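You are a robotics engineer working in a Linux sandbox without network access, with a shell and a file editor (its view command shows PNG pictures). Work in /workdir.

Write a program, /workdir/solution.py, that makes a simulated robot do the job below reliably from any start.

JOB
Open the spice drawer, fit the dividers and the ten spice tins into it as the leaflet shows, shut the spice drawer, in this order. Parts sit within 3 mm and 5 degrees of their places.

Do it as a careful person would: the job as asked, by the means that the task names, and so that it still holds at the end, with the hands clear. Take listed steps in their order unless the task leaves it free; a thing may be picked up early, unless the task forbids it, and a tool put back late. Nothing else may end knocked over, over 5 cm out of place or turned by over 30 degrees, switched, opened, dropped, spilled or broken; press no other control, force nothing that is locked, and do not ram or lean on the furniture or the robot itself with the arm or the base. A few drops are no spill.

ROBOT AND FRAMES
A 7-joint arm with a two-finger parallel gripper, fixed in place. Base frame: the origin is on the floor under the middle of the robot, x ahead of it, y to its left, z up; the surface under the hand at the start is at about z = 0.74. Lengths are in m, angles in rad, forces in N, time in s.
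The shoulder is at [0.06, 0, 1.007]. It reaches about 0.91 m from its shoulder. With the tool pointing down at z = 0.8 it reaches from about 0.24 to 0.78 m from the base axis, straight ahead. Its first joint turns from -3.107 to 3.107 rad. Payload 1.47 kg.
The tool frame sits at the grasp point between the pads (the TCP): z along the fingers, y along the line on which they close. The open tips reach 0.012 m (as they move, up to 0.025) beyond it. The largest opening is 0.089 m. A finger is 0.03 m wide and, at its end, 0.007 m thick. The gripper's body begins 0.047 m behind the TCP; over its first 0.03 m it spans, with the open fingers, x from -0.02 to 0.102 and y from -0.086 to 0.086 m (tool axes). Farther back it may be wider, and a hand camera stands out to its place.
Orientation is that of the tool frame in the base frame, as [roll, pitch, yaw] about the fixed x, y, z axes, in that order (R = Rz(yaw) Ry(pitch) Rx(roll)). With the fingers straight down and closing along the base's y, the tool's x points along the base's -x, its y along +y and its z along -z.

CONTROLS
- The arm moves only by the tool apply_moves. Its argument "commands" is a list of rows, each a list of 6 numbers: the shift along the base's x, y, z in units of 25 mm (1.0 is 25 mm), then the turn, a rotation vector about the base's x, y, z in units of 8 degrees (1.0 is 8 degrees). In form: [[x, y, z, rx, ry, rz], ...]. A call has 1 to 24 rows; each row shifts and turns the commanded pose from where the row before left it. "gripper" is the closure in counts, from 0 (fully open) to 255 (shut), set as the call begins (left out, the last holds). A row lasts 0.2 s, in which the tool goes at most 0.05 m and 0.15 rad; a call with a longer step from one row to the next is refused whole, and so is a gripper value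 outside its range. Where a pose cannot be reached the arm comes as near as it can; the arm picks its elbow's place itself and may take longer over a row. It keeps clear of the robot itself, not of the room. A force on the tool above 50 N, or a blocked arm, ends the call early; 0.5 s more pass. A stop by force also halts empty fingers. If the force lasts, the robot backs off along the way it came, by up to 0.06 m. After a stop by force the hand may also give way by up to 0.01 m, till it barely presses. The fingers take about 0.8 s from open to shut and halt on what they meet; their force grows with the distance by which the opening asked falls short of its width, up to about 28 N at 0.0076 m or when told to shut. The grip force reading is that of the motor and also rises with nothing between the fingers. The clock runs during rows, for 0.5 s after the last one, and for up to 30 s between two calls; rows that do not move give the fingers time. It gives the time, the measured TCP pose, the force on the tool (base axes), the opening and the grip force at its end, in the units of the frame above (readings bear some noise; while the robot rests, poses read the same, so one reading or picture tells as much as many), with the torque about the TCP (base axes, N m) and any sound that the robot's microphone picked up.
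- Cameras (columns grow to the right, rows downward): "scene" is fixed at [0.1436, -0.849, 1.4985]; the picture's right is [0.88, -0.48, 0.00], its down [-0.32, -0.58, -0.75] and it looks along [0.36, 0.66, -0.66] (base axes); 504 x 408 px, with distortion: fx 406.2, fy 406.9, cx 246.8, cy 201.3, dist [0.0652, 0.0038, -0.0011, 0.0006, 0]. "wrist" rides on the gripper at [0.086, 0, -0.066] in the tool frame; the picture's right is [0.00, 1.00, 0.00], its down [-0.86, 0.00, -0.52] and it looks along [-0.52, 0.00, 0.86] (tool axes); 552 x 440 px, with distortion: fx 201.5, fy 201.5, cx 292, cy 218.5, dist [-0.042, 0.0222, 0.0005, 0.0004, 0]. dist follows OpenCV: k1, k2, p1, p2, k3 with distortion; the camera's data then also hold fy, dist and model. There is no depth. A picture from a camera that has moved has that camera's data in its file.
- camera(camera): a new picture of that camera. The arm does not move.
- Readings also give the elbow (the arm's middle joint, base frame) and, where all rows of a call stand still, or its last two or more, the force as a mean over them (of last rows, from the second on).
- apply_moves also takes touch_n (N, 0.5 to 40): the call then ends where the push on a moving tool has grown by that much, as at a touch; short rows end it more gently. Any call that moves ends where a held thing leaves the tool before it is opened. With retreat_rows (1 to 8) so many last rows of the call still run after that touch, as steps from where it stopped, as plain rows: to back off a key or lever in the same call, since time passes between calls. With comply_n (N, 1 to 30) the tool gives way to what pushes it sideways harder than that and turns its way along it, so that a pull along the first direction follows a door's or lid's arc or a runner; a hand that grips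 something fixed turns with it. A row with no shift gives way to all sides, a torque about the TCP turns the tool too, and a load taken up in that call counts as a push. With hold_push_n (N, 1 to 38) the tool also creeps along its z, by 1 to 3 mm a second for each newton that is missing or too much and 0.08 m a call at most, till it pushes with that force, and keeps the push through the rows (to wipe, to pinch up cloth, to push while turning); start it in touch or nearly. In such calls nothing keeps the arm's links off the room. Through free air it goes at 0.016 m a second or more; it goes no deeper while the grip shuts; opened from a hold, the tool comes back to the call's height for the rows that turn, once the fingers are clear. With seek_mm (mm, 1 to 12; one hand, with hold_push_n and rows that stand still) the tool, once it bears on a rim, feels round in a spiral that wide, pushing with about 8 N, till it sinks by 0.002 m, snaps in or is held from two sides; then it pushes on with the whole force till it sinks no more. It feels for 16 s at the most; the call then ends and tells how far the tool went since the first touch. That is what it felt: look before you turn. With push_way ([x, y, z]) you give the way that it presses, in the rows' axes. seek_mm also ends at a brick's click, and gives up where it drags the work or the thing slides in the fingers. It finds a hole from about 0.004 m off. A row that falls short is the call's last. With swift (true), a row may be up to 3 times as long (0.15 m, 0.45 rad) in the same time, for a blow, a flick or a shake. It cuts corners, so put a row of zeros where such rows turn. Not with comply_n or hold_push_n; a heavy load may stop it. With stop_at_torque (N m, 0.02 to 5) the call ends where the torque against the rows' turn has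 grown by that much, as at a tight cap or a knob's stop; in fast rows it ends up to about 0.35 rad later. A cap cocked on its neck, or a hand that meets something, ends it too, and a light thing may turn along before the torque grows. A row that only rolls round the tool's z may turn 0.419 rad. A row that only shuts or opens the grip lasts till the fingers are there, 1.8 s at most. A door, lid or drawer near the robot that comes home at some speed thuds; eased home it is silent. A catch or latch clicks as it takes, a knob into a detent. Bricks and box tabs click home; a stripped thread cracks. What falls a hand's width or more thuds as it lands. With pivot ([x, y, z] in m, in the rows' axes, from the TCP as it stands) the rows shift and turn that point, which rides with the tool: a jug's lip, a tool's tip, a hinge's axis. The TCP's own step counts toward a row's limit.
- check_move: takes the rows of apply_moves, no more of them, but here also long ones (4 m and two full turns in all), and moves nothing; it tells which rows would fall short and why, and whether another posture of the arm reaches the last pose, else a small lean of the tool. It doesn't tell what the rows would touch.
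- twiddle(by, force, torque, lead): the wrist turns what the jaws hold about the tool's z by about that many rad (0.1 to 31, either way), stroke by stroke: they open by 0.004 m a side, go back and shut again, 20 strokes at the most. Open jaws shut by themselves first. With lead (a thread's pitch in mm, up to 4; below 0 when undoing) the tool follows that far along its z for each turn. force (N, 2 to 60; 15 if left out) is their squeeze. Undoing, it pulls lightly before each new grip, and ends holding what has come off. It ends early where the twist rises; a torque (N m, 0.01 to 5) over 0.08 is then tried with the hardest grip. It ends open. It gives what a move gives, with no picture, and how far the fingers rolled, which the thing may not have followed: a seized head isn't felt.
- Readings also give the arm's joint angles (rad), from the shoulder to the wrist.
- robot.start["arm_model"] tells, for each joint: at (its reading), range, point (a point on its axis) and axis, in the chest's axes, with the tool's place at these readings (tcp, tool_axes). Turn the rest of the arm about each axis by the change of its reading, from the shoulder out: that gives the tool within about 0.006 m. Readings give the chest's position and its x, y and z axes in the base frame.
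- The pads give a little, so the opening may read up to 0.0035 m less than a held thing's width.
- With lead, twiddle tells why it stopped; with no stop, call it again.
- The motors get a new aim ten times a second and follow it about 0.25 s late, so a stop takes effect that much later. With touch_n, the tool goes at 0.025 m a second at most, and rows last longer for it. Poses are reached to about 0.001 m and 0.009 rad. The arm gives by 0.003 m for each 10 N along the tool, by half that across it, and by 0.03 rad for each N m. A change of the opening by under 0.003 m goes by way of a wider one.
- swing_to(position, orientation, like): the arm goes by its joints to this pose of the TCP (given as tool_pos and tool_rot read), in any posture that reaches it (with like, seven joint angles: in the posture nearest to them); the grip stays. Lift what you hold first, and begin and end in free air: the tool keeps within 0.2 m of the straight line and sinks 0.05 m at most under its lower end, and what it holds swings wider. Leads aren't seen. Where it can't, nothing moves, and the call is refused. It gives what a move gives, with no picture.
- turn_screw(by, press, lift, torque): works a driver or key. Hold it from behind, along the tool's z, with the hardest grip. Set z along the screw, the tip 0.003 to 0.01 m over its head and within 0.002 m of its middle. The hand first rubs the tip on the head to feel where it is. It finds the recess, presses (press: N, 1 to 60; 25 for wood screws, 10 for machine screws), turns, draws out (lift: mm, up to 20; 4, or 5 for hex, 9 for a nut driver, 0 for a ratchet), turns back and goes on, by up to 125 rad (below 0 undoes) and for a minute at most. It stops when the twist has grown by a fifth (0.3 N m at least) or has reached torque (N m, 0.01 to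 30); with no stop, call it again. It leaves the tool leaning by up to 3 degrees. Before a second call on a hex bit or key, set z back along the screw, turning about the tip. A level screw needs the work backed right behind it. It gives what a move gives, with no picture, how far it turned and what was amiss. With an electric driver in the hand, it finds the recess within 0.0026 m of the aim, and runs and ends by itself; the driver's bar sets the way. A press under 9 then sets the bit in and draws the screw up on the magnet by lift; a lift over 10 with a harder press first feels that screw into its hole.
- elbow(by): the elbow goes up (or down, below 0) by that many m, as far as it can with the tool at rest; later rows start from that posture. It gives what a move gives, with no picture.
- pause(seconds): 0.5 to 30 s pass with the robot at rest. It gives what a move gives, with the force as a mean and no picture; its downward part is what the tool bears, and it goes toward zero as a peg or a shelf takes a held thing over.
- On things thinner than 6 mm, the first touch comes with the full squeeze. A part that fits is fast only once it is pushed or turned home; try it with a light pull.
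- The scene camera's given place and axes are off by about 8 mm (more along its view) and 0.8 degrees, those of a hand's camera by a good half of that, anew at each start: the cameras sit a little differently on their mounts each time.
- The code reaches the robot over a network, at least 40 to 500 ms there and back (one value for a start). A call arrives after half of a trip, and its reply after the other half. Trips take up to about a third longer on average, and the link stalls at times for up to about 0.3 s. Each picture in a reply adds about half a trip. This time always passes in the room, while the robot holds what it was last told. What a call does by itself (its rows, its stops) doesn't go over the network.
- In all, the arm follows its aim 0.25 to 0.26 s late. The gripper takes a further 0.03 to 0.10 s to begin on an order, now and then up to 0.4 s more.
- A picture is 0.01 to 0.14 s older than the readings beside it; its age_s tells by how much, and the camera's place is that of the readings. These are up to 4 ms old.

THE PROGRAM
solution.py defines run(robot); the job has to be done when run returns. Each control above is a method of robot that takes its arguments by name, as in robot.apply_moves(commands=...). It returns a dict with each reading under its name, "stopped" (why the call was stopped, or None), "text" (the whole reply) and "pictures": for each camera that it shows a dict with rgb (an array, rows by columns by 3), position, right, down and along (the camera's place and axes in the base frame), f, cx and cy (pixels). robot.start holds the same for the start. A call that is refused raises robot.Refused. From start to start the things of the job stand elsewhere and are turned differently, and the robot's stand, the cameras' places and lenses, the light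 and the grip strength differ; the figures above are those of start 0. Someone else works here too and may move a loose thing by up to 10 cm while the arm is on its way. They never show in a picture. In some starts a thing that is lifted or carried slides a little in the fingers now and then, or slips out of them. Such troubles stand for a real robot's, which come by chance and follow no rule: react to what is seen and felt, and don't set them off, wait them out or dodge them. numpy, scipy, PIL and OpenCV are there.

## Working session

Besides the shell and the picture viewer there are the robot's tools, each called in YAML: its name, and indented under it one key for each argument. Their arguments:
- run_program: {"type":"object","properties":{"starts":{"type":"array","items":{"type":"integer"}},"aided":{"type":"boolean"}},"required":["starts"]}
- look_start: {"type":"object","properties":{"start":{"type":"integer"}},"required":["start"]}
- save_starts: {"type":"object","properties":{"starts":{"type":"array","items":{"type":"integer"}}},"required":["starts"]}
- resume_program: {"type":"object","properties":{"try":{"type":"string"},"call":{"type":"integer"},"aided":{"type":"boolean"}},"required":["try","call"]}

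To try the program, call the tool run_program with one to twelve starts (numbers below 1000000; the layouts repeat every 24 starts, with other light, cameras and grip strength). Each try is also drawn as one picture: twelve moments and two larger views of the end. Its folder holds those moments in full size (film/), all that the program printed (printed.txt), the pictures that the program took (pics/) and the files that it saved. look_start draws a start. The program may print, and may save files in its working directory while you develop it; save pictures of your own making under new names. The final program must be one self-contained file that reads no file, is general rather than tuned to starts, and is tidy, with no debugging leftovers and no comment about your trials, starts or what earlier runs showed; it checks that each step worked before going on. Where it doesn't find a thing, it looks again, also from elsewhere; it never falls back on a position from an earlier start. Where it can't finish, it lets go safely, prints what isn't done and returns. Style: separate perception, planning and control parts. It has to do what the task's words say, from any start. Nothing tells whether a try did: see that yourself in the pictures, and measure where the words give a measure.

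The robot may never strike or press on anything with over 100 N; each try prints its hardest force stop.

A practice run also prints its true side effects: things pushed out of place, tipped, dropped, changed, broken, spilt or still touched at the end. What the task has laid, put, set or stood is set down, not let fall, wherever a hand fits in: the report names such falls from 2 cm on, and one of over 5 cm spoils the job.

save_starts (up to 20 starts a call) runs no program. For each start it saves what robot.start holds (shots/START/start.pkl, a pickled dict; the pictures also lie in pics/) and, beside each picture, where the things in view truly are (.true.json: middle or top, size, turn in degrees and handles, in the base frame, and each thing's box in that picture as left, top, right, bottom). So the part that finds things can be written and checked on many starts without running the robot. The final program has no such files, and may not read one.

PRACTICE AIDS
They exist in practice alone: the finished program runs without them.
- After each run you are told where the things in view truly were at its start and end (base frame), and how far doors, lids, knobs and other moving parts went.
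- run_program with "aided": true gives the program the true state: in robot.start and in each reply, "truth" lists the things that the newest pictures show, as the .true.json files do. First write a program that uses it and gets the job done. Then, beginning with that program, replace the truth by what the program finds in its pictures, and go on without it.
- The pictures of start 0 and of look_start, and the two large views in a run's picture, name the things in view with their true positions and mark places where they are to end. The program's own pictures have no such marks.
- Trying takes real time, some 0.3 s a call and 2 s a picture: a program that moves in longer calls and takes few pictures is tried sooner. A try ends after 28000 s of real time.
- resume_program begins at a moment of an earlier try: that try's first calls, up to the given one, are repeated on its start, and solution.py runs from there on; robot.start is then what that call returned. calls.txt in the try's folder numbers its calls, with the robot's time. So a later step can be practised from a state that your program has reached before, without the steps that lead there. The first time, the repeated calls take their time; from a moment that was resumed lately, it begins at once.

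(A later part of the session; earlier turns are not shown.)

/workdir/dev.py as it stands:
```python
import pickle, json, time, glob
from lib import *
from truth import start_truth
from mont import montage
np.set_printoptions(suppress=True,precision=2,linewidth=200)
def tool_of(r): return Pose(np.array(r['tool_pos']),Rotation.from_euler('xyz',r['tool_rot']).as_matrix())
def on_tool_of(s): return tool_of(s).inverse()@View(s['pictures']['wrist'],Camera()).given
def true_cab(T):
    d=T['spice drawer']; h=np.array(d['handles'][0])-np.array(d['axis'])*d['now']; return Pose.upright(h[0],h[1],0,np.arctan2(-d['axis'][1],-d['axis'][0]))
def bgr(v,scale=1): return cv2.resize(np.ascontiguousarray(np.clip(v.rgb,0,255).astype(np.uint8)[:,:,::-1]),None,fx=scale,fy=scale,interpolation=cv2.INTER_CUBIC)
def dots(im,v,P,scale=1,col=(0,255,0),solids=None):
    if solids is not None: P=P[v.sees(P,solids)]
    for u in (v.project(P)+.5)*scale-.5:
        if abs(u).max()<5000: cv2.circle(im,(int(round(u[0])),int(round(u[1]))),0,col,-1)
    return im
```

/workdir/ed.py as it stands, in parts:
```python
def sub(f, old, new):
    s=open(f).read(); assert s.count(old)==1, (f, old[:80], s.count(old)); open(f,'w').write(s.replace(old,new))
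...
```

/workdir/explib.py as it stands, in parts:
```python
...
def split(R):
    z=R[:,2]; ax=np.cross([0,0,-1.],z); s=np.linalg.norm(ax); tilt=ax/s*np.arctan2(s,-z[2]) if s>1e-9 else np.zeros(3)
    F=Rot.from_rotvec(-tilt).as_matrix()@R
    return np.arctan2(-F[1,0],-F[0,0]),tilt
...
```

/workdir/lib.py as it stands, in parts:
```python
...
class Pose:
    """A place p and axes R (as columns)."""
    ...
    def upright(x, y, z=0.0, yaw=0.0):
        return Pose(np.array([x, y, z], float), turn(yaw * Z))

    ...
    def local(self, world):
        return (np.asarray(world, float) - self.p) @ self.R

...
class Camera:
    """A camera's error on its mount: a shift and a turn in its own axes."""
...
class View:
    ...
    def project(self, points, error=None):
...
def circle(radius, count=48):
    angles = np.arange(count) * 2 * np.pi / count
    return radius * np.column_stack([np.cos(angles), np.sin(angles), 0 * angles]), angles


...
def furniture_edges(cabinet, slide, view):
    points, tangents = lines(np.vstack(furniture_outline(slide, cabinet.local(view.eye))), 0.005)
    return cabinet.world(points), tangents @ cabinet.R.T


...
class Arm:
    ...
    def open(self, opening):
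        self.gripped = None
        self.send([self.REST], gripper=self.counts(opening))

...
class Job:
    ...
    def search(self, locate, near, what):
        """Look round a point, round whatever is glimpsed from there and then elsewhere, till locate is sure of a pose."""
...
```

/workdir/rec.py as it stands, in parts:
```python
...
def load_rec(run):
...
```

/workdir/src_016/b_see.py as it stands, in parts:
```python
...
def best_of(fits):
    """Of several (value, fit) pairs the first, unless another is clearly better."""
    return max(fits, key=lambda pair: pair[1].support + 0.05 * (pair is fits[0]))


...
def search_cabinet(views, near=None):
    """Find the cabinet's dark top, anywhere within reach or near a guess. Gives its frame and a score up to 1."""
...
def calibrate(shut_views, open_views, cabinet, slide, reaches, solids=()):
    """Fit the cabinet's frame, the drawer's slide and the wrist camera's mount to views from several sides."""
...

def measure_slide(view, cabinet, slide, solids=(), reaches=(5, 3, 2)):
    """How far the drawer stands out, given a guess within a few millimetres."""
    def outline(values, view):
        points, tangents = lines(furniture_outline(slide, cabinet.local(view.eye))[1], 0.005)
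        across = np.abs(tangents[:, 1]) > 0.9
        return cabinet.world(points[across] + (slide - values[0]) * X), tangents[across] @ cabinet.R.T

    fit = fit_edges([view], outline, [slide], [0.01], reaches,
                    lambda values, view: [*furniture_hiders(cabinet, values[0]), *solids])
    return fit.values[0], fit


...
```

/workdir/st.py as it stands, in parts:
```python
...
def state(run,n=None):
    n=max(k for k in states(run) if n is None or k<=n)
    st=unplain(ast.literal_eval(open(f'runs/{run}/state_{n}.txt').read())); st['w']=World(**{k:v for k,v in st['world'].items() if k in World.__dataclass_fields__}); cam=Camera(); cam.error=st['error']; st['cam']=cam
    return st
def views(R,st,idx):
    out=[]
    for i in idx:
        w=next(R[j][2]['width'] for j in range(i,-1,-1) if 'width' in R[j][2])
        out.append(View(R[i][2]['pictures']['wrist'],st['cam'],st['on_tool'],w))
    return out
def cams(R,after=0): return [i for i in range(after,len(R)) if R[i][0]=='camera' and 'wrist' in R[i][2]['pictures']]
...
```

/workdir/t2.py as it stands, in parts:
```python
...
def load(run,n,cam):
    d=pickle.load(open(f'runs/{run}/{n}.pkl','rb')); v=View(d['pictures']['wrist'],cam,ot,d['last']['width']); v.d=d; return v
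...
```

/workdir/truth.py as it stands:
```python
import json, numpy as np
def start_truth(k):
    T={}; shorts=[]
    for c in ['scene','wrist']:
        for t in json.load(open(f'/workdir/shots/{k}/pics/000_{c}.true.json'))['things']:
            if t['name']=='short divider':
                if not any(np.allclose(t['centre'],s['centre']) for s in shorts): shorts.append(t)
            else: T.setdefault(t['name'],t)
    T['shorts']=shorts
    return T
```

```bash
cd /workdir && sed -n 284,350p src/b_see.py; sed -n 180,262p src/b_see.py; grep -n "" runs/017_start142/dev.txt | sed -n 44,100p | cut -c1-260
```

```text
# ======================================================================================

def search_cabinet(views, near=None):
    """Find the cabinet's dark top, anywhere within reach or near a guess. Gives its frame and a score up to 1."""
    middle, half_depth = np.mean(CABINET_X), np.ptp(CABINET_X) / 2
    if near is None:
        plane = Plane(Pose.upright(0, 0, CABINET_TOP), (-1.1, 1.2), (-1.15, 1.15), 0.007)
        yaws = np.radians(np.arange(0, 180, 3))
    else:
        plane = Plane(Pose.upright(*near.world((middle, 0, CABINET_TOP))), (-0.34, 0.34), (-0.34, 0.34), 0.004)
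        yaws = near.yaw + np.radians(np.arange(-9, 9.1, 1.5))
    directions, dark, sightings = 0j, 0.0, 1e-6
    for view in views:
        edges, seen = plane.edge_field(view)
        directions, sightings = directions + edges, sightings + seen
        dark += seen & (view.colours(plane.points).mean(-1) < 0.62 * np.percentile(view.rgb.mean(-1), 75))
    directions, dark = ndimage.gaussian_filter(directions / sightings, 1.0) * 1.3, dark / sightings
    distance = np.hypot(plane.points[..., 0], plane.points[..., 1])
    rim, tangents = lines(rectangle((-half_depth, half_depth), CABINET_HALF, 0), plane.step)
    inside = np.array(list(product(np.linspace(-0.85, 0.85, 9) * half_depth, np.linspace(-0.9, 0.9, 17) * CABINET_HALF, [0])))

    def score_turned(R):
        along = tangents @ R.T
        rimmed = plane.agreement(directions, rim @ R.T, np.arctan2(along[:, 1], along[:, 0]) + np.pi / 2)
        return rimmed * plane.mean_over(dark, inside @ R.T) * ((distance > 0.45) & (distance < 1.0))

    top, score = plane.best_pose(yaws, score_turned)
    away = top.yaw if heading(top.yaw) @ top.p > 0 else top.yaw + np.pi
    return Pose.upright(*(top.p - middle * heading(away)), away), score


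def furniture_outline(slide, eye):
    """Clear edges of the cabinet and of the drawer, in the cabinet's frame."""
    fixed = rectangle(CABINET_X, CABINET_HALF, CABINET_TOP)
    fixed.append(rectangle(CABINET_X, PANEL_HALF, CABINET_TOP - BOARD)[1])
    eye = eye + slide * X
    moving = rod_outline((0, 0.012 - HANDLE_HALF, HANDLE_Z), (0, HANDLE_HALF - 0.012, HANDLE_Z), HANDLE_RADIUS, eye)
    for s in (-1, 1):
        moving += rod_outline((0.01, s * HANDLE_HALF, HANDLE_Z), (PANEL_X[0] - 0.006, s * HANDLE_HALF, HANDLE_Z), HANDLE_RADIUS, eye)
    if slide > TRAVEL / 2:
        moving += rectangle(PANEL_X, PANEL_HALF, PANEL_Z[1])
        for x, half in ((TRAY_X[1], TRAY_HALF), (TRAY_X[1] + BACK_WALL, TRAY_HALF + SIDE_WALL)):
            moving += [edge for k, edge in enumerate(rectangle((TRAY_X[0], x), half, TRAY_TOP)) if k != 1]
    return np.array(fixed), np.array(moving) - slide * X


def furniture_edges(cabinet, slide, view):
    points, tangents = lines(np.vstack(furniture_outline(slide, cabinet.local(view.eye))), 0.005)
    return cabinet.world(points), tangents @ cabinet.R.T


def furniture_hiders(cabinet, slide):
    case, _, *drawer = furniture_solids(cabinet, slide)
    return [case, *drawer[:5], drawer[6]]


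def calibrate(shut_views, open_views, cabinet, slide, reaches, solids=()):
    """Fit the cabinet's frame, the drawer's slide and the wrist camera's mount to views from several sides."""
    def state(values, view):
        return Pose.upright(values[0], values[1], 0, values[2]), values[3] if view in open_views else 0.0

    views = [*shut_views, *open_views]
    fit = fit_edges(views, lambda values, view: furniture_edges(*state(values, view), view),
                    [*cabinet.p[:2], cabinet.yaw, slide], [0.02, 0.02, 0.05, 0.01], reaches,
                    lambda values, view: [*furniture_hiders(*state(values, view)), *solids], views[0].camera)
    return state(fit.values, None)[0], fit.values[3], fit



@dataclass
class Fit:
    values: np.ndarray
    support: float      # share of the model's visible outline that lies on an edge
    count: int          # visible points on the outline


def fit_edges(views, outline, start, spread, reaches, solids=lambda values, view: (), camera=None):
    """Adjust a model's values, within about their spread, till its outline lies on the views' edges.

    outline(values, view) gives points and tangents; solids(values, view) gives what may hide them.
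    With a camera, that camera's error on its mount is adjusted along with the values.
    """
    size = len(start)
    x, prior, spread = np.array(start, float), np.array(start, float), np.array(spread, float)
    if camera is not None:
        x, prior, spread = np.r_[x, camera.error], np.r_[prior, np.zeros(6)], np.r_[spread, [0.004] * 3, [0.008] * 3]
    marks, count = [], 0

    def misses(x):
        error = None if camera is None else x[size:]
        return np.concatenate([((view.project(outline(x[:size], view)[0][index], error) - edge) * normal).sum(1)
                               for view, index, edge, normal in marks])

    for reach in reaches:
        marks, count = [], 0
        for view in views:
            points, tangents = outline(x[:size], view)
            pixels = view.project(points)
            along = view.project(points + 1e-3 * tangents) - pixels
            index = np.flatnonzero(view.sees(points, solids(x[:size], view)) & (np.linalg.norm(along, axis=1) > 0.05))
            if len(index):
                normals = unit(along[index])[:, ::-1] * (-1, 1)
                offsets, found = find_edges(view, pixels[index], normals, reach)
                marks.append((view, index[found], (pixels[index] + offsets[:, None] * normals)[found], normals[found]))
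                count += len(index)
        if sum(len(mark[1]) for mark in marks) < 2 * len(x):
            return Fit(x[:size], 0.0, count)
        miss = misses(x)
        slopes = np.column_stack([(misses(x + 1e-4 * step) - miss) / 1e-4 for step in np.eye(len(x))])
        step = np.zeros(len(x))
        for _ in range(8):
            weighted = slopes.T / (1 + ((miss + slopes @ step) / max(0.25 * reach, 0.4)) ** 2)
            step = -np.linalg.solve(weighted @ slopes + np.diag(spread ** -2), weighted @ miss + (x - prior) / spread ** 2)
        x = x + step
        if camera is not None:
            camera.error = x[size:]
    return Fit(x[:size], float((np.abs(misses(x)) < 0.9).sum() / count), count)


def fit_pose(views, guess, outline, spread, reaches, solids=(), own_solid=None):
    """Fit a rigid thing. outline(eye) is in its own frame; spread covers its shift and turn, 0 meaning held fixed."""
    free = np.flatnonzero(spread)
    shapes = {view: outline(guess.local(view.eye)) for view in views}

    def pose(values):
        return guess.nudged(np.bincount(free, values, 6))

    def placed(values, view):
        at, (points, tangents) = pose(values), shapes[view]
        return at.world(points), tangents @ at.R.T

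    def hiding(values, view):
        return [*solids, own_solid(pose(values))] if own_solid else solids

    fit = fit_edges(views, placed, np.zeros(len(free)), np.asarray(spread)[free], reaches, hiding)
    return pose(fit.values), fit


def fit_held(view, guess, outline, own_solid=None, edge_on=False):
    """Where a part sits in the fingers now: it may have slid along them or swung about the closing axis.

    A part that is seen edge on shows neither, and is fitted only sideways and lengthwise.
    """
    spread = (0.003, 0.001, 0, 0, 0, 0.004) if edge_on else (0.003, 0.001, 0.004, 0.004, 0.03, 0.004)
    fits = [fit_pose([view], guess.shifted(slid * view.tool.R[:, 2]), outline, spread, (6, 4, 3, 2), own_solid=own_solid)
            for slid in ((0,) if edge_on else (0, 0.004, 0.008, 0.012))]
    return max(fits, key=lambda pair: pair[1].support + 0.03 * (pair is fits[0]) - np.linalg.norm(turn_vector(guess.R.T @ pair[0].R)))


def best_of(fits):
44:        #23 t58 to [ 375.7 -128.5  803.5] err [ 1.8 -0.7 16.3] [-0.1  0.2  0.1] F[-0.3, -0.7, -0.1] T[-0.01, 0.01, 0.0] w45.7 q3 -0.35 q7 0.07 curry tin in tool [-0.7 -1.  48.8] tilt 3 STOP row 1: the force on the tool changed by
45:      < set_tin_down False
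46:      > find_tins [salt,mint,turmeric,paprika] #23
47:        #24 t62 to [ 465.7   20.5 1000. ] err [0.6 1.  1.6] [ 0.1 -0.1 -0.1] F[0.02, 0.73, -0.56] T[-0.02, -0.05, -0.01] w45.7 q3 -0.09 q7 0.07 curry tin in tool [-0.4 -1.4 48.6] tilt 3 
48:        #26 t65 to [ 496.1 -299.5 1000. ] err [0.7 0.1 0.3] [ 0.  -0.1  0.2] F[0.1, -0.1, 0.1] T[0.02, 0.01, -0.02] w45.7 q3 -0.43 q7 -0.03 curry tin in tool [-0.8 -1.2 48.3] tilt 3 
49:        #28 t68 to [ 616.1 -279.3 1000. ] err [ 0.4 -0.3  1.7] [-0.2  0.   0.2] F[0.01, -0.04, -0.07] T[-0.03, 0.0, 0.0] w45.7 q3 -0.47 q7 0.96 curry tin in tool [-0.7 -0.5 48.7] tilt 3 
50:        = locate_tins salt err[-1.1  0.1  0. ] mint err[-0.4  0.9  0. ] paprika err[-0.7  1.1  0. ] turmeric err[-1.3  0.2  0. ] cinnamon err[-1.3  0.2  0. ] poppy seed err[-0.3  1.6  0. ] sumac err[ 0.2 -0.2  0. ] basil err[-0.4  1.8  0. ] (2.2s)
51:        > find_tin pepper . #29
52:          #30 t73 to [ 404.4 -303.5  940. ] err [-1.8 -1.2 -0.4] [-0.1 -0.   0.1] F[-0.4, 0.2, 0.2] T[0.01, -0.01, 0.03] w45.7 q3 -0.65 q7 1.38 curry tin in tool [-0.5 -1.3 48.6] tilt 3 
53:          #32 t76 to [ 470.4 -289.1  940. ] err [ 0.8  1.5 -0.4] [ 0.1  0.1 -0. ] F[0.09, 0.08, -0.64] T[0.0, 0.0, -0.01] w45.7 q3 -0.53 q7 -0.06 curry tin in tool [-1.  -1.2 48.6] tilt 3 
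54:          #34 t80 to [ 461.7 -222.1  940. ] err [ 0.9  0.2 -0. ] [-0.1  0.1  0.1] F[-0.05, 0.13, -0.44] T[-0.02, 0.02, -0.01] w45.7 q3 -0.41 q7 -1.37 curry tin in tool [-1.  -1.2 49. ] tilt 3 
55:          = locate_tins  (1.6s)
56:          = locate_fallen_tin None (6.2s)
57:          #36 t93 to [618.4 -69.3 941. ] err [0.  0.2 1.1] [-0.   0.1  0.2] F[-0.01, 0.23, -0.19] T[-0.01, 0.0, 0.0] w45.7 q3 -0.46 q7 1.27 curry tin in tool [-0.1 -0.7 50.1] tilt 3 
58:          #38 t96 to [665.7 -21.1 941. ] err [ 0.3  0.2 -0. ] [-0.1  0.  -0. ] F[-0.3, -0.1, -0.4] T[-0.02, 0.02, 0.01] w45.7 q3 -0.19 q7 -0.06 curry tin in tool [ 0.  0. 50.] tilt 3 
59:          #40 t100 to [621.9  30.3 941. ] err [-0.1  1.2  1. ] [ 0.1 -0.1  0.3] F[-0.21, 0.25, -0.38] T[0.01, -0.02, 0.02] w45.7 q3 0.05 q7 -1.39 curry tin in tool [-0.7 -0.8 49. ] tilt 2 
60:          = locate_tins  (0.9s)
61:          = locate_fallen_tin False P[ 432.  -259.5  758.8]y8.8 axis [19.2 13.9 97.2] err[  2.    1.5 -11.2] true [(68.0, 0, [0.74, 0.8])] (9.1s)
62:          #43 t116 to [ 425.9 -309.1  928.8] err [ 0.4  0.2 -0.9] [-0.1 -0.  -0. ] F[-0.1, 0.3, -1.0] T[0.02, 0.0, -0.02] w45.7 q3 -0.43 q7 0.96 curry tin in tool [ 0.   0.3 48.9] tilt 3 
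63:          #45 t120 to [ 480.9 -269.8  928.8] err [ 1.8  0.5 -0.2] [-0.   0.  -0.1] F[-0.11, 0.0, -0.16] T[0.02, -0.01, 0.03] w45.7 q3 -0.29 q7 -0.39 curry tin in tool [ 0.2 -0.4 49.6] tilt 3 
64:          #47 t124 to [ 446.6 -211.6  928.8] err [-0.6  0.2 -0.1] [0.1 0.1 0.1] F[-0.08, 0.07, -0.59] T[0.01, 0.0, -0.02] w45.7 q3 -0.22 q7 -1.77 curry tin in tool [ 0.3 -0.  49.7] tilt 2 
65:          = locate_tins  (1.5s)
66:          = locate_fallen_tin False P[ 683.9 -145.2  756.9]y11.0 axis [-83.8  19.   51.2] err[253.9 115.8 -13.1] true [(68.0, 0, [0.74, 0.8])] (10.2s)
67:          #50 t142 to [ 658.1 -188.   926.9] err [ 1.1 -0.5  0.3] [0.  0.2 0.2] F[-0.3, 0.7, -1.0] T[-0.02, 0.02, 0.01] w45.7 q3 -0.47 q7 1.65 curry tin in tool [ 0.4 -0.3 49.2] tilt 2 
68:          #52 t146 to [ 724.3 -174.6  941. ] err [ 0.5 -0.3  0.3] [ 0.  -0.1 -0.1] F[0.05, -0.14, -0.35] T[-0.01, -0.03, -0.01] w45.1 q3 -0.18 q7 0.32 curry tin in tool [ 0.1  0.  49.3] tilt 3 
69:          #54 t150 to [ 716.7 -107.4  941. ] err [-0.1 -1.4 -0.3] [ 0.  -0.1 -0.1] F[-0.09, 0.07, -0.63] T[0.0, -0.01, 0.0] w45.1 q3 0.07 q7 -0.99 curry tin in tool [ 0.   0.4 49.7] tilt 3 
70:          = locate_tins  (1.3s)
71:          = locate_fallen_tin None (6.3s)
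72:          #56 t161 to [635.1 134.6 941. ] err [ 1.6 -0.2  0.3] [-0.2 -0.   0.2] F[0.07, 0.14, -0.99] T[0.0, 0.02, -0.02] w45.1 q3 -0.17 q7 1.35 curry tin in tool [ 0.3 -0.2 49.3] tilt 2 
73:          #58 t165 to [663.1 196.1 941. ] err [ 1.2  0.8 -0.5] [-0.1 -0.  -0. ] F[-0.3, 0.0, -0.3] T[-0.02, 0.0, 0.01] w45.1 q3 0.09 q7 0.03 curry tin in tool [-0.3 -0.3 49.5] tilt 3 
74:          #60 t168 to [604.3 229.4 941. ] err [ 0.4 -0.3 -0.1] [-0.2  0.  -0.2] F[-0.08, 0.27, -0.9] T[0.05, 0.06, -0.02] w45.1 q3 0.36 q7 -1.29 curry tin in tool [ 0.3 -0.6 49.9] tilt 3 
75:          = locate_tins  (0.7s)
76:          = locate_fallen_tin None (6.4s)
77:          #64 t182 to [518.6 413.5 930. ] err [ 19.2 -42.4  11.2] [-0.  -0.1 31.2] F[-0.19, -0.03, 0.06] T[0.01, 0.0, 0.02] w55.0 q3 0.13 q7 0.82 
78:    > leave_slipped  #64
79:      #65 t184 to [ 538.1  370.8 1001.2] err [-0.1  0.4  0.7] [ 0.1 -0.   0.3] F[-0.1, -0.4, 0.0] T[-0.02, -0.02, 0.01] w55.0 q3 0.13 q7 0.82 
80:    < leave_slipped .
81:    > find_tin curry . #65
82:      #66 t186 to [571.8 334.4 932. ] err [-0.7  1.8  1.8] [ 0.1 -0.1  0.4] F[-0.2, 0.1, -0.1] T[0.0, 0.01, 0.03] w88.8 q3 0.01 q7 1.40 
83:      #68 t190 to [577.3 401.8 932. ] err [-0.7 -0.2 -0.7] [ 0.2 -0.3  0.3] F[0.1, 0.4, 0.5] T[-0.02, 0.03, -0.01] w88.8 q3 0.26 q7 0.08 
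84:      #70 t193 to [510.7 413.1 932. ] err [ 0.5 -1.2 -0.9] [ 0.2 -0.1 -0.2] F[0.51, -0.48, 0.08] T[0.05, 0.01, 0.02] w88.8 q3 0.55 q7 -1.22 
85:      = locate_tins  (1.2s)
86:      = locate_fallen_tin None (6.3s)
87:      #72 t206 to [518.6 413.5 930. ] err [ 0.2 -2.  -0.7] [ 0.1  0.  -0.2] F[0.3, -0.1, -0.2] T[0.02, -0.04, 0.0] w88.8 q3 0.07 q7 1.42 
88:      #74 t210 to [513.7 480.8 930. ] err [-0.5 -0.5 -0.9] [-0.1 -0.1  0. ] F[0.11, 0.37, -0.13] T[0.0, -0.01, 0.01] w88.8 q3 0.32 q7 0.10 
89:      #76 t213 to [446.2 481.8 930. ] err [-0.4 -0.6 -1.5] [ 0.1 -0.4  0.1] F[-0.31, -0.06, 0.27] T[-0.04, 0.0, 0.0] w88.8 q3 0.60 q7 -1.20 
90:      = locate_tins  (1.0s)
91:      = locate_fallen_tin None (6.8s)
92:      #79 t228 to [635.1 134.6 941. ] err [ 1.4 -1.2  0.2] [-0.2  0.1  0.4] F[0.23, -0.11, 0.06] T[0.01, 0.0, -0.01] w88.8 q3 -0.05 q7 1.38 
93:      #81 t232 to [663.1 196.1 941. ] err [ 0.8 -0.9 -0.2] [-0.  -0.2 -0.1] F[0.3, 0.3, -1.0] T[0.03, -0.01, 0.01] w88.8 q3 0.19 q7 0.06 
94:      #83 t235 to [604.3 229.4 941. ] err [ 0.6 -1.6 -0.8] [ 0.  -0.  -0.2] F[0.08, 0.03, -0.04] T[0.01, 0.01, -0.01] w88.8 q3 0.51 q7 -1.25 
95:      = locate_tins  (0.8s)
96:      = locate_fallen_tin False P[630.1 408.3 765.8]y-1.5 axis [ 50.5 -76.5  39.9] err[-8.9 12.3 -4.2] true [(43.0, 180, [0.74, 0.8])] (10.0s)
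97:      #85 t252 to [ 641.8  365.3 1044.9] err [ 1.1 -0.8 -0.2] [ 0.1  0.1 -0.1] F[-0.13, 0.33, 0.2] T[0.0, 0.03, 0.02] w88.8 q3 0.16 q7 1.06 
98:      #87 t256 to [656.2 451.  945.8] err [ 0.3 -0.3  3.3] [ 0.  -0.2 -0.2] F[0.7, -0.5, 0.6] T[-0.01, 0.0, -0.03] w88.8 q3 0.35 q7 -0.24 
99:      #89 t260 to [589.9 438.  935.8] err [ 0.3  1.4 -2.4] [-0.   0.1  0.1] F[-1.0, -0.1, 0.2] T[-0.03, 0.01, -0.01] w88.8 q3 0.54 q7 -1.67 
100:      = locate_tins  (1.0s)
```

```bash
cd /workdir && cat rec.py; cat > t78.py <<'EOF'
from st import *
R=load_rec('017_start141')
st=state('017_start141'); idx=cams(R)[:3]; print(idx)
cam=Camera(); st['cam']=cam
V=views(R,st,idx)
cam.error=st['error']
ims=[]
for v in V:
    im=cv2.resize(bgr(v),None,fx=1.6,fy=1.6,interpolation=cv2.INTER_CUBIC)
    p,_=furniture_edges(st['w'].cabinet,0,v)
    for u in v.project(p): cv2.circle(im,tuple(np.round((u+.5)*1.6-.5).astype(int).tolist()),1,(0,0,255),-1)
    ims.append(im)
cv2.imwrite('v78.png',np.vstack([np.hstack(ims[:2]),np.hstack([ims[2],cv2.resize(cv2.imread('runs/017_start141/pics/000_scene.png'),ims[2].shape[1::-1])])]))
EOF
python t78.py
```

```text
from dev import *
def load_rec(run):
    out=[]
    with open(f'runs/{run}/rec.pkl','rb') as f:
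        while True:
            try: n,k,r=pickle.load(f)
            except EOFError: break
            if r.get('pictures'):
                r['pictures']={c:{**p,'rgb':cv2.imdecode(p['rgb'],1)} for c,p in r['pictures'].items()}
            out.append((n,k,r))
    return outTraceback (most recent call last):
  File "/workdir/t78.py", line 1, in <module>
    from st import *
  File "/workdir/st.py", line 1, in <module>
    from rec import *
  File "/workdir/rec.py", line 1, in <module>
    from dev import *
  File "/workdir/dev.py", line 4, in <module>
    from mont import montage
  File "/workdir/mont.py", line 11, in <module>
    cv2.imwrite(sys.argv[1],np.vstack([np.hstack(tiles[i:i+3]) for i in range(0,len(tiles),3)]))
                ~~~~~~~~^^^
IndexError: list index out of range
```

View /workdir/v78.png

```text
The path /workdir/v78.png does not exist. Please provide a valid path.
```

```bash
cd /workdir && mv mont.py lastview.py && cat dev.py | head -30; grep -h "montage(" *.py | head -4; cat > mont.py <<'EOF'
import cv2, numpy as np
def montage(ims, path, cols=3):
    ims=[cv2.imread(i) if isinstance(i,str) else i for i in ims]
    h,w=max(i.shape[0] for i in ims),max(i.shape[1] for i in ims)
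    ims=[cv2.copyMakeBorder(i,0,h-i.shape[0],0,w-i.shape[1],cv2.BORDER_CONSTANT) for i in ims]
    while len(ims)%cols: ims.append(np.zeros_like(ims[0]))
    cv2.imwrite(path,np.vstack([np.hstack(ims[i:i+cols]) for i in range(0,len(ims),cols)]))
EOF
python t78.py
```

```text
import pickle, json, time, glob
from lib import *
from truth import start_truth
from mont import montage
np.set_printoptions(suppress=True,precision=2,linewidth=200)
def tool_of(r): return Pose(np.array(r['tool_pos']),Rotation.from_euler('xyz',r['tool_rot']).as_matrix())
def on_tool_of(s): return tool_of(s).inverse()@View(s['pictures']['wrist'],Camera()).given
def true_cab(T):
    d=T['spice drawer']; h=np.array(d['handles'][0])-np.array(d['axis'])*d['now']; return Pose.upright(h[0],h[1],0,np.arctan2(-d['axis'][1],-d['axis'][0]))
def bgr(v,scale=1): return cv2.resize(np.ascontiguousarray(np.clip(v.rgb,0,255).astype(np.uint8)[:,:,::-1]),None,fx=scale,fy=scale,interpolation=cv2.INTER_CUBIC)
def dots(im,v,P,scale=1,col=(0,255,0),solids=None):
    if solids is not None: P=P[v.sees(P,solids)]
    for u in (v.project(P)+.5)*scale-.5:
        if abs(u).max()<5000: cv2.circle(im,(int(round(u[0])),int(round(u[1]))),0,col,-1)
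    return im
cv2.imwrite('pics/layouts.png',montage(ims,6,list(range(24))))
    cv2.imwrite(out,montage(ims,cols,names))
cv2.imwrite('pics/tmp.png',montage(ims,2))
cv2.imwrite('pics/tmp.png',montage(ims[:4],2))
[4, 6, 8]
```

View /workdir/v78.png

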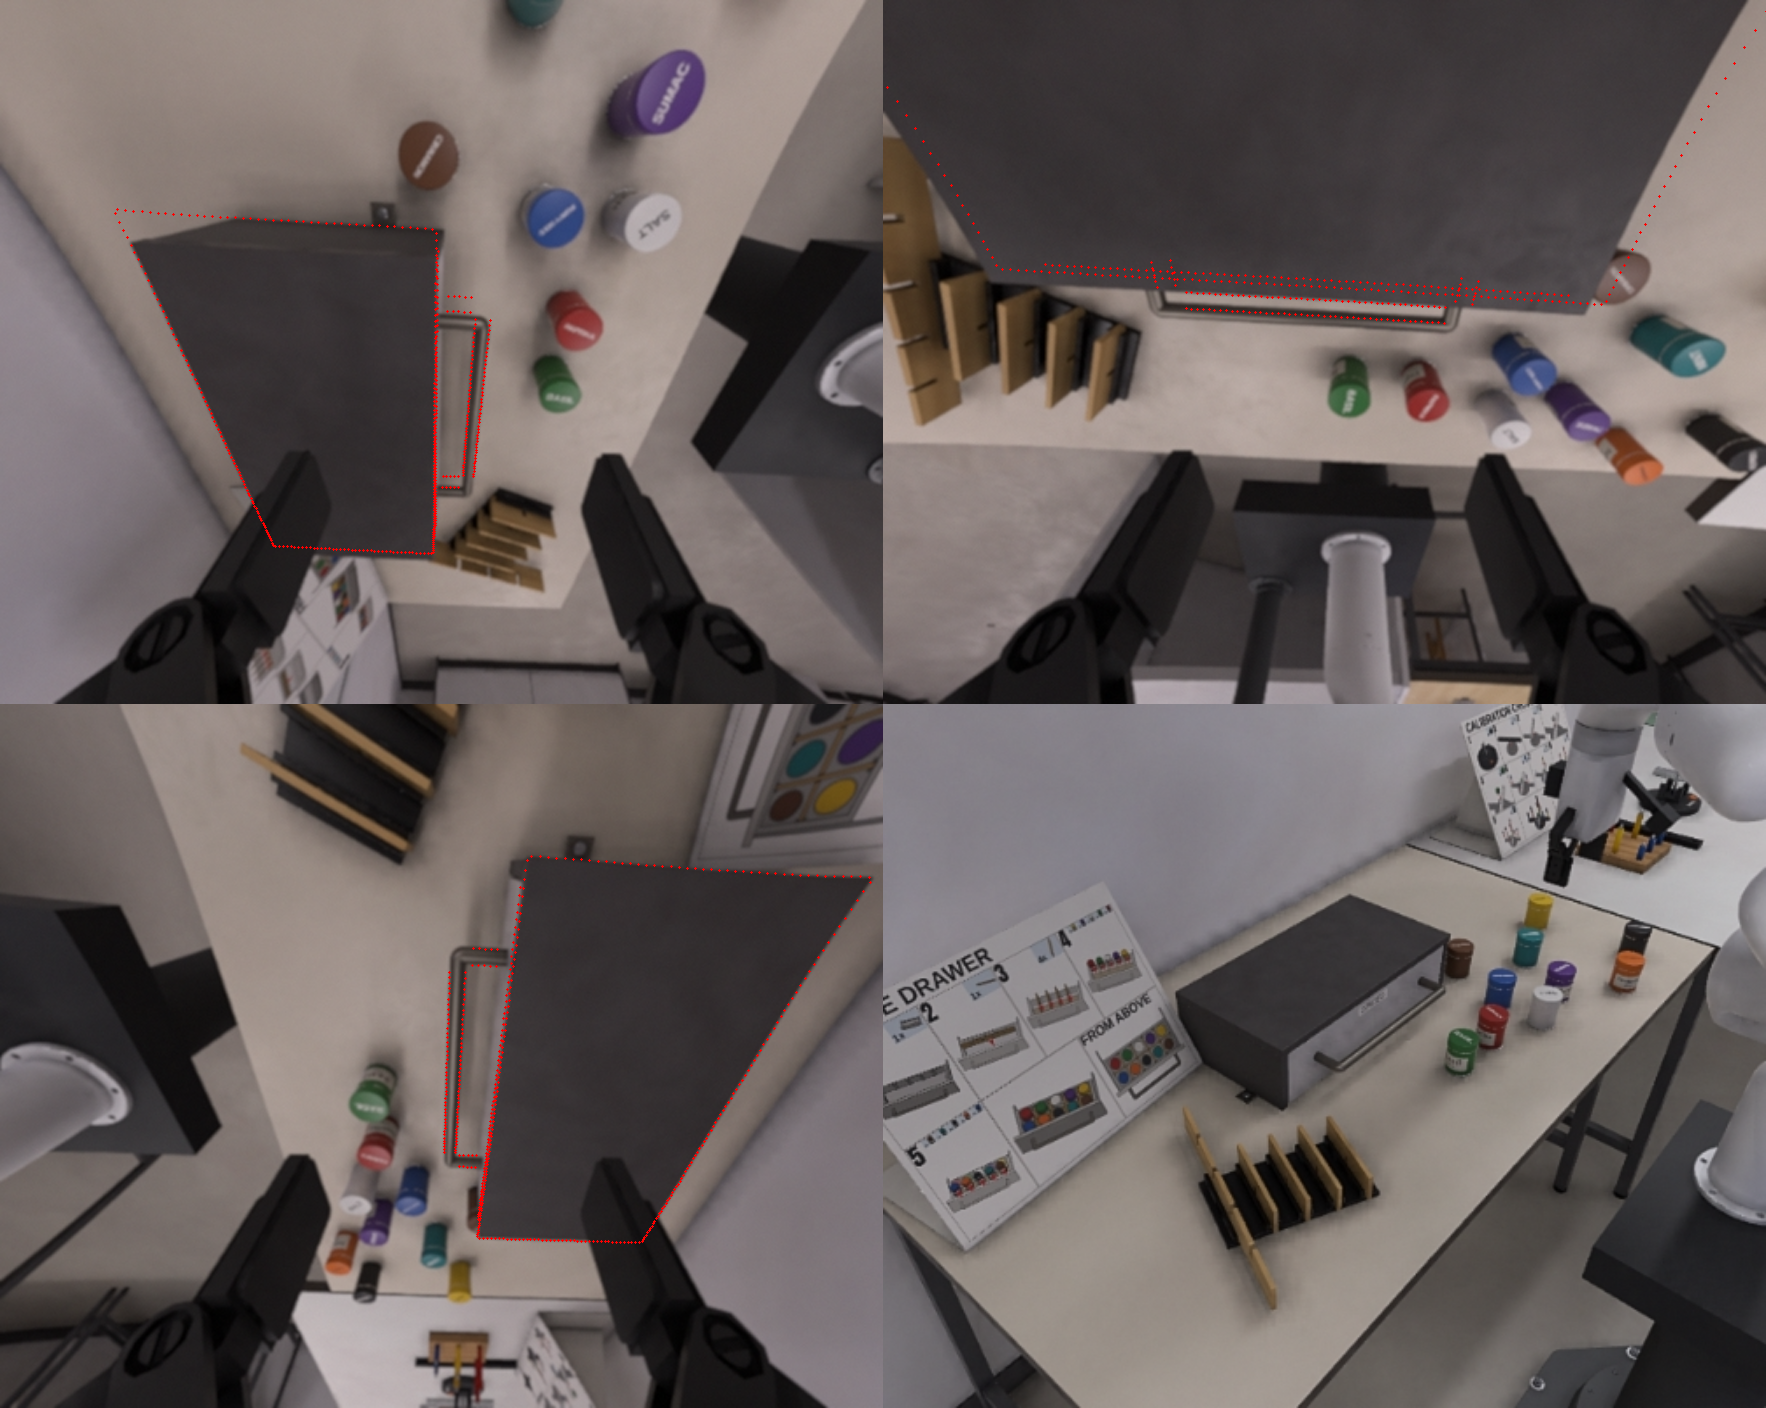

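```bash
cd /workdir && cat > mont.py <<'EOF'
import cv2, numpy as np
def montage(ims, cols=3, names=None):
    ims=[(cv2.imread(i) if isinstance(i,str) else i).copy() for i in ims]
    for im,n in zip(ims,names or []): cv2.putText(im,str(n),(5,15),0,.5,(255,255,255),1)
    h,w=max(i.shape[0] for i in ims),max(i.shape[1] for i in ims)
    ims=[cv2.copyMakeBorder(i,0,h-i.shape[0],0,w-i.shape[1],cv2.BORDER_CONSTANT) for i in ims]
    while len(ims)%cols: ims.append(np.zeros_like(ims[0]))
    return np.vstack([np.hstack(ims[i:i+cols]) for i in range(0,len(ims),cols)])
EOF
python - <<'EOF'
from ed import *
sub(B,'''def measure_slide(''','''def locate_cabinet(views, near):
    """Find the shut cabinet near a guess and fit it, with the wrist camera's mount, from several sides of that."""
    camera, fits = views[0].camera, []
    rough, _ = search_cabinet(views, near)
    for x, y in ((0, 0), (0.012, 0), (-0.012, 0), (0, 0.012), (0, -0.012)):
        camera.error = np.zeros(6)
        cabinet, _, fit = calibrate(views, [], rough @ Pose.upright(x, y), 0.0, (10, 7, 5, 4, 3, 2, 2))
        fits.append(((cabinet, camera.error), fit))
    (cabinet, camera.error), fit = best_of(fits)
    return cabinet, fit


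def measure_slide(''')
EOF
./build.sh; sed -n 262,266p src/b_see.py; ls -d runs/*/ | wc -l; ls runs/*/rec.pkl | wc -l; df -h . | tail -1
cat > t79.py <<'EOF'
from st import *
import re
def head(run,n):
    out=[]
    with open(f'runs/{run}/rec.pkl','rb') as f:
        for _ in range(n):
            try: a,k,r=pickle.load(f)
            except EOFError: break
            if r.get('pictures'): r['pictures']={c:{**p,'rgb':cv2.imdecode(p['rgb'],1)} for c,p in r['pictures'].items()}
            out.append((a,k,r))
    return out
for run in sys.argv[1:]:
    run=run.split('/')[1]
    R=head(run,14)
    if not R[0][2].get('truth'): continue
    T={t['name']:t for r in R for t in r[2].get('truth',[])}
    tc=true_cab(T); st=dict(cam=Camera(),on_tool=on_tool_of(R[0][2]))
    idx=cams(R)[:3]
    if len(idx)<3: continue
    V=views(R,st,idx)
    guess=V[1].tool
    rough,_=search_cabinet(V,tc)
    out=[]
    for x, y in ((0, 0), (0.012, 0), (-0.012, 0), (0, 0.012), (0, -0.012)):
        st['cam'].error=np.zeros(6)
        c,_,fit=calibrate(V,[],rough@Pose.upright(x,y),0.0,(10,7,5,4,3,2,2))
        out.append(f'{np.linalg.norm(c.p-tc.p)*1e3:4.1f}/{fit.support:.2f}')
    print(run,'guess',(tc.local(guess.p)[:2]*1e3).round(),'rough',(tc.local(rough.p)[:2]*1e3).round(),*out,flush=True)
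EOF
(python t79.py runs/017*/ runs/012*/ > o79a.txt &  python t79.py runs/014*/ runs/015*/ runs/011*/ > o79b.txt; wait); cat o79a.txt o79b.txt
```

```text
def best_of(fits):
    """Of several (value, fit) pairs the first, unless another is clearly better."""
    return max(fits, key=lambda pair: pair[1].support + 0.05 * (pair is fits[0]))


85
69
/dev/vda        252G  6.4G   75G   8% /
017_start132 guess [ -2. -27.] rough [-4.  0.]  0.5/0.80  0.5/0.80 10.1/0.53  0.5/0.80  0.5/0.80
017_start133 guess [ 33. -13.] rough [ 8. -0.]  0.4/0.87  0.4/0.87  0.4/0.87  0.4/0.87  0.4/0.87
017_start134 guess [  7. -27.] rough [0. 0.]  1.0/0.84  1.0/0.84  1.0/0.84  2.8/0.75 14.3/0.66
017_start135 guess [-30.  46.] rough [4. 0.]  1.5/0.87  1.5/0.87  1.5/0.87 21.2/0.76  1.5/0.87
017_start136 guess [17. 21.] rough [ 0. -8.]  0.2/0.79  0.2/0.79 12.0/0.66  0.2/0.79  1.1/0.78
017_start137 guess [-5. -3.] rough [ 4. -4.]  1.0/0.85  1.0/0.85  1.0/0.85  0.3/0.83  1.0/0.85
017_start138 guess [5. 5.] rough [ 8. -4.]  0.6/0.82  0.6/0.82  0.6/0.82  0.6/0.82  0.6/0.82
017_start139 guess [-8. 15.] rough [0. 0.]  1.2/0.79  1.2/0.79  1.2/0.79  0.6/0.79  1.2/0.79
017_start140 guess [10. -4.] rough [-4.  0.]  0.6/0.82  0.6/0.82 12.5/0.42 15.5/0.63  0.5/0.80
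017_start141 guess [ 33. -35.] rough [  8. -12.]  9.7/0.72 10.6/0.51  0.6/0.93  3.9/0.69  9.8/0.72
017_start142 guess [ -3. -11.] rough [-4. -4.]  0.8/0.81  0.8/0.81  0.8/0.81  1.1/0.79  0.7/0.82
017_start143 guess [ 7. -3.] rough [-4.  0.]  0.6/0.85  0.6/0.85  6.8/0.46  0.6/0.85  0.6/0.85
012_start118 guess [-8. 16.] rough [-4.  0.]  1.9/0.82  1.9/0.82 12.6/0.46  1.9/0.82  1.9/0.82
012_start24 guess [  2. -15.] rough [-4.  0.]  0.9/0.83  0.9/0.83  7.0/0.56  0.9/0.83  0.9/0.83
012_start28 guess [-16.  23.] rough [ 0. -0.]  0.7/0.88  0.7/0.88 11.7/0.63  0.7/0.88  0.7/0.88
012_start30 guess [-16. -15.] rough [3. 3.]  1.0/0.87 12.3/0.53  1.0/0.87  1.0/0.87  1.0/0.87
012_start32 guess [-4. 15.] rough [0. 0.]  0.1/0.78  0.1/0.78  0.2/0.78  0.2/0.78  0.1/0.78
012_start33 guess [16. 14.] rough [3. 3.]  0.9/0.80  0.9/0.80  0.9/0.80  0.9/0.80  0.9/0.80
012_start35 guess [10.  4.] rough [0. 4.]  0.6/0.82  0.6/0.82  0.6/0.82  0.6/0.82  0.6/0.82
012_start37 guess [-16.   7.] rough [ 4. -4.]  0.6/0.86  0.6/0.86  0.6/0.86  0.6/0.86  0.6/0.86
012_start39 guess [-16.  -4.] rough [-4. -4.]  0.7/0.87  0.7/0.87 10.9/0.52  3.8/0.74  2.9/0.72
012_start42 guess [-11.  18.] rough [0. 0.]  0.6/0.85  0.6/0.85  0.6/0.85  0.6/0.85  0.6/0.85
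012_start44 guess [-32.   2.] rough [ 0. -4.]  1.2/0.89  1.2/0.89  6.3/0.64  8.5/0.62  8.6/0.63
012_start47 guess [ 11. -16.] rough [-4.  0.]  1.3/0.81  1.3/0.81  8.9/0.50  1.3/0.81  1.2/0.80
014_start0 guess [-5.  7.] rough [-8.  0.]  0.0/0.83  0.0/0.83 15.5/0.48  1.0/0.83  0.1/0.83
014_start11 guess [-26.  -3.] rough [-4. -4.]  1.3/0.89  1.3/0.89  6.0/0.56  1.3/0.89  4.3/0.74
014_start13 guess [-4. 23.] rough [ 4. -4.]  0.7/0.80  0.7/0.80  0.7/0.80  0.7/0.81 15.2/0.67
014_start15 guess [ -3. -29.] rough [0. 0.]  0.8/0.83  3.8/0.60  0.8/0.83  0.8/0.82  0.8/0.82
014_start18 guess [ 12. -14.] rough [-4.  0.]  1.1/0.82  1.1/0.82  7.0/0.53  1.2/0.82  1.1/0.82
014_start20 guess [-17. -13.] rough [ 4. -8.]  0.5/0.88  0.5/0.88  0.5/0.88  0.5/0.88  0.5/0.88
014_start22 guess [-8. 23.] rough [ 4. -4.]  0.7/0.86  0.7/0.86  0.7/0.86  0.7/0.86  0.7/0.86
014_start23 guess [ -4. -16.] rough [ 4. -4.]  0.3/0.83  0.3/0.83  0.3/0.83  0.3/0.83  0.3/0.83
014_start4 guess [-11.  30.] rough [-4.  4.]  0.6/0.86  0.6/0.86 12.3/0.49 15.6/0.72  0.6/0.86
014_start6 guess [-27.  -6.] rough [0. 0.]  1.0/0.88  1.0/0.88  1.0/0.88  1.0/0.88  1.0/0.88
014_start8 guess [-48.  53.] rough [-8.  0.]  0.4/0.95  0.4/0.95 12.2/0.52  4.4/0.82  0.4/0.95
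014_start9 guess [19.  6.] rough [0. 0.]  0.3/0.81  0.3/0.81  0.3/0.81  0.3/0.81  0.3/0.81
015_start0 guess [-5.  7.] rough [-8.  0.]  0.0/0.84  0.0/0.84 15.5/0.50  1.0/0.83  0.1/0.83
015_start13 guess [-3. 23.] rough [ 4. -4.]  0.7/0.81  0.7/0.81  0.7/0.81  0.7/0.81 12.8/0.68
015_start15 guess [ -2. -30.] rough [0. 0.]  0.7/0.82  1.7/0.62  0.7/0.82  0.7/0.82  0.7/0.82
015_start16 guess [ -4. -32.] rough [0. 0.]  0.5/0.79  0.5/0.79  0.5/0.79  0.5/0.79  0.5/0.79
015_start18 guess [ 12. -14.] rough [-4. -4.]  1.1/0.82  1.1/0.82  7.4/0.49  1.1/0.82  1.1/0.82
015_start2 guess [-18.  -5.] rough [ 4. -4.]  3.3/0.77  1.9/0.71  3.3/0.77  3.3/0.77  4.5/0.74
015_start20 guess [-17. -11.] rough [ 8. -8.]  0.6/0.86  7.2/0.49  0.6/0.86  0.6/0.86  9.6/0.75
015_start23 guess [ -4. -17.] rough [ 4. -4.]  0.3/0.84  0.3/0.84  0.3/0.84  0.3/0.84  0.3/0.84
015_start4 guess [-10.  30.] rough [-8.  0.]  0.6/0.86  0.6/0.86 12.1/0.50 21.5/0.52  0.6/0.86
015_start6 guess [-27.  -6.] rough [0. 0.]  0.6/0.88  0.6/0.88  0.6/0.88  0.6/0.88  0.6/0.88
015_start8 guess [-47.  54.] rough [-8.  0.]  0.4/0.94  0.4/0.94 13.2/0.51  4.6/0.81  0.4/0.94
015_start9 guess [19.  6.] rough [0. 0.]  0.5/0.81  0.5/0.81  0.5/0.81  0.5/0.81  0.4/0.81
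011_start22 guess [-8. 23.] rough [ 4. -4.]  0.8/0.86  0.8/0.86  0.8/0.86  0.8/0.86  0.8/0.86
011_start46 guess [ 5. 25.] rough [-4.  0.]  0.2/0.82  0.2/0.82  9.1/0.50  0.2/0.82  0.2/0.82
011_start70 guess [-1. 15.] rough [-4.  0.]  1.1/0.80  1.1/0.80 11.4/0.43  0.6/0.80  1.1/0.80
011_start94 guess [4. 7.] rough [0. 4.]  2.0/0.80  2.0/0.80  2.0/0.80  0.4/0.82  2.0/0.80
```

```bash
cd /workdir && cat > slides.py <<'EOF'
import re,glob,sys,numpy as np
ev=[];n=0
for f in sorted(glob.glob('runs/0*/dev.txt')):
    prev=None
    for l in open(f):
        if not l.lstrip().startswith('#'): continue
        m=re.search(r' q7 \S+ (.*) in tool \[(.*?)\] tilt (\S+)',l)
        if not m: prev=None; continue
        p=np.array(m[2].split(),float)
        if prev is not None and prev[0]==m[1] and np.linalg.norm(p-prev[1])>3.5 and 'tin' in m[1] and np.linalg.norm(p-prev[1])<40: ev.append((f[5:-8],m[1],prev[1],p,m[3],l.split()[0]))
        if prev is None and 'tin' in m[1]: n+=1
        prev=(m[1],p)
print(n,len(ev))
for e in ev[-45:]: print(*e)
EOF
python slides.py
```

```text
533 31
012_start32 pepper tin [ 86.6  60.1 -16.2] [ 87.8  52.7 -12.8] 0 #93
012_start32 pepper tin [ 85.2  60.2 -16.8] [ 86.4  52.9 -13.3] 0 #228
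012_start35 sumac tin [ 87.7 -57.4 -16.5] [ 88.6 -51.9 -14. ] 0 #84
012_start39 cinnamon tin [117.   36.6 -16.4] [118.7  28.9 -13. ] 0 #95
013_start14 paprika tin [108.8 -33.  -11.1] [110.1 -25.7  -7.6] 0 #97
013_start16 curry tin [ 86.  -60.1 -14.8] [ 86.8 -52.8 -11.3] 0 #86
013_start17 basil tin [ 86.2  58.1 -15.7] [ 87.   52.1 -12.6] 0 #95
013_start7 salt tin [109.  -34.7 -11.3] [110.1 -27.3  -8. ] 0 #73
013_start7 salt tin [108.  -32.9 -12.2] [108.8 -27.2  -9.6] 0 #435
014_start0 paprika tin [-52.6  96.8  77. ] [-49.7  98.2  70.1] 0 #170
014_start11 sumac tin [ 86.  -58.8 -15.7] [ 87.  -52.8 -12.8] 0 #89
014_start15 cinnamon tin [117.3  36.8 -16. ] [118.9  28.4 -12.3] 0 #84
014_start20 pepper tin [ 85.7 -59.6 -16.6] [ 86.6 -53.7 -13.9] 0 #90
014_start8 pepper tin [ 84.8  59.9 -17.2] [ 85.8  53.9 -14.3] 0 #93
014_start9 basil tin [-48.6 -56.1  97. ] [-49.  -56.5  90.7] 0 #173
015_start15 cinnamon tin [117.4  35.3 -16.5] [118.2  28.7 -13.7] 0 #103
015_start15 cinnamon tin [117.1  35.6 -15.1] [118.6  28.8 -12.2] 0 #239
015_start16 curry tin [ 83.9 -60.8 -17.4] [ 85.3 -52.8 -13.8] 0 #89
015_start16 curry tin [ 84.5 -59.9 -16.1] [ 85.7 -52.8 -12.5] 0 #238
015_start16 curry tin [ 76.  -65.5 -14.6] [ 76.6 -61.5 -12.8] 0 #417
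015_start16 curry tin [ 76.7 -67.  -16.2] [ 78.  -59.1 -12.8] 0 #496
015_start20 pepper tin [ 86.  -58.7 -16.5] [ 87.2 -52.6 -13.9] 0 #89
015_start8 pepper tin [ 86.9  61.2 -17.6] [ 88.3  53.  -13.5] 0 #94
017_start134 paprika tin [109.  -31.3  -8.9] [110.  -25.3  -6.4] 0 #104
017_start134 paprika tin [109.5 -30.3 -11. ] [110.4 -25.3  -9. ] 0 #257
017_start135 cinnamon tin [116.9  35.8 -17.8] [118.2  28.5 -14.6] 0 #87
017_start135 cinnamon tin [117.4  36.8 -15.8] [118.8  28.7 -12.2] 0 #186
017_start136 curry tin [ 87.9 -60.8 -17.7] [ 89.1 -52.8 -14.1] 0 #86
017_start136 curry tin [ 87.6 -58.9 -16.5] [ 88.6 -52.7 -13.7] 0 #231
017_start137 basil tin [ 85.6  60.6 -16.3] [ 86.9  52.4 -12.4] 0 #115
017_start140 pepper tin [ 86.2 -59.2 -16.5] [ 87.5 -52.9 -13.6] 0 #83
```

```bash
cd /workdir && cat > slides.py <<'EOF'
import re,glob,sys,numpy as np
ev=[];n=0
for f in sorted(glob.glob('runs/0*/dev.txt')):
    held=None
    for l in open(f):
        m=re.search(r'< (take_tin|take_standing|take_racked|take_stray) P\[(.*?)\]',l)
        if m: held=np.array(m[2].split(),float); kind=m[1]; worst=[]; ev.append((f[5:-8],kind,held,worst)); continue
        if held is None or not l.lstrip().startswith('#'): continue
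        m=re.search(r' q7 \S+ (.*) in tool \[(.*?)\] tilt (\S+)',l)
        if not m: held=None; continue
        p=np.array(m[2].split(),float)
        if np.linalg.norm(p-held)<45: worst.append((p-held,m[3],l.split()[0]))
for kind in ('take_tin','take_racked'):
    E=[e for e in ev if e[1]==kind and e[3]]
    big=[(e,max(e[3],key=lambda w:np.linalg.norm(w[0]))) for e in E]
    big=[(e,w) for e,w in big if np.linalg.norm(w[0])>5]
    print(kind,len(E),len(big))
    for e,w in big[-40:]: print(' ',e[0],e[2],*w, 'first',e[3][0][0].round())
EOF
python slides.py; grep -v "^ *#" runs/017_start142/dev.txt | tail -32 | cut -c1-170
```

```text
take_tin 473 8
  012_start39 [-3.8 -1.4 28.8] [-1.1  2.   6.9] 0 #68 first [-1.  2.  7.]
  014_start11 [-0.9  0.1 42.1] [1.1 0.4 6.2] 0 #373 first [1. 0. 6.]
  015_start0 [-9.4  1.1 28.3] [-2.2 -0.8  6.2] 2 #67 first [-2. -1.  6.]
  017_start134 [-1.2  0.7 27.3] [ 0.5 -0.7 25.6] 0 #57 first [ 0. -1. 26.]
  017_start138 [-1.5 -0.9 40.1] [0.1 0.9 6. ] 1 #304 first [0. 1. 6.]
  017_start140 [-0.4 -0.  40.1] [0.5 0.4 6.2] 0 #521 first [0. 1. 6.]
  017_start140 [-0.2  0.6 42.2] [ 0.5 -1.3  6.2] 1 #564 first [ 0. -0.  6.]
  017_start142 [ 0.6  1.  29.5] [-0.7 -1.7 20.6] 3 #36 first [-1. -2. 19.]
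take_racked 83 3
  013_start10 [ 0.3 -0.3 28.3] [-0.4  0.5  5.6] 0 #121 first [-0.  0.  6.]
  014_start23 [30.9 -1.1 23.2] [-2.3  1.2  9.9] 5 #269 first [-2.  1. 10.]
  017_start140 [30.8  0.  23.9] [-1.  -0.2 15.6] 3 #154 first [-1. -0. 14.]
      = locate_fallen_tin None (6.8s)
      = locate_tins  (0.8s)
      = locate_fallen_tin False P[630.1 408.3 765.8]y-1.5 axis [ 50.5 -76.5  39.9] err[-8.9 12.3 -4.2] true [(43.0, 180, [0.74, 0.8])] (10.0s)
      = locate_tins  (1.0s)
      = locate_fallen_tin None (6.6s)
      = locate_tins  (1.0s)
      = locate_fallen_tin None (6.9s)
      = locate_tins  (1.0s)
      = locate_fallen_tin None (6.7s)
      = locate_tins  (1.1s)
      = locate_fallen_tin True P[638.5 396.7 771.2]y0.0 axis [   0.    0. -100.] err[-0.5  0.7  1.2] true [(43.0, 180, [0.74, 0.8])] (10.7s)
      = locate_tins  (1.2s)
      = locate_fallen_tin None (7.2s)
      = locate_tins  (1.0s)
      = locate_fallen_tin None (6.7s)
      = locate_tins  (1.1s)
      = locate_fallen_tin True P[640.7 395.4 757.7]y6.8 axis [-33.3  39.4  85.7] err[  1.7  -0.6 -12.3] true [(43.0, 180, [0.74, 0.8])] (9.9s)
      = locate_tins  (1.2s)
      = locate_fallen_tin None (6.9s)
      = locate_tins  (0.7s)
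      = locate_fallen_tin None (7.0s)
      = locate_tins  (1.4s)
      = locate_fallen_tin None (6.7s)
      = locate_tins  (1.6s)
      = locate_fallen_tin None (7.7s)
      = locate_tins  (1.8s)
      = locate_fallen_tin None (7.2s)
      = locate_tins  (1.8s)
      = locate_fallen_tin None (6.9s)
      = locate_tins  (1.5s)
      = locate_fallen_tin None (7.1s)
> withdraw  #177
```

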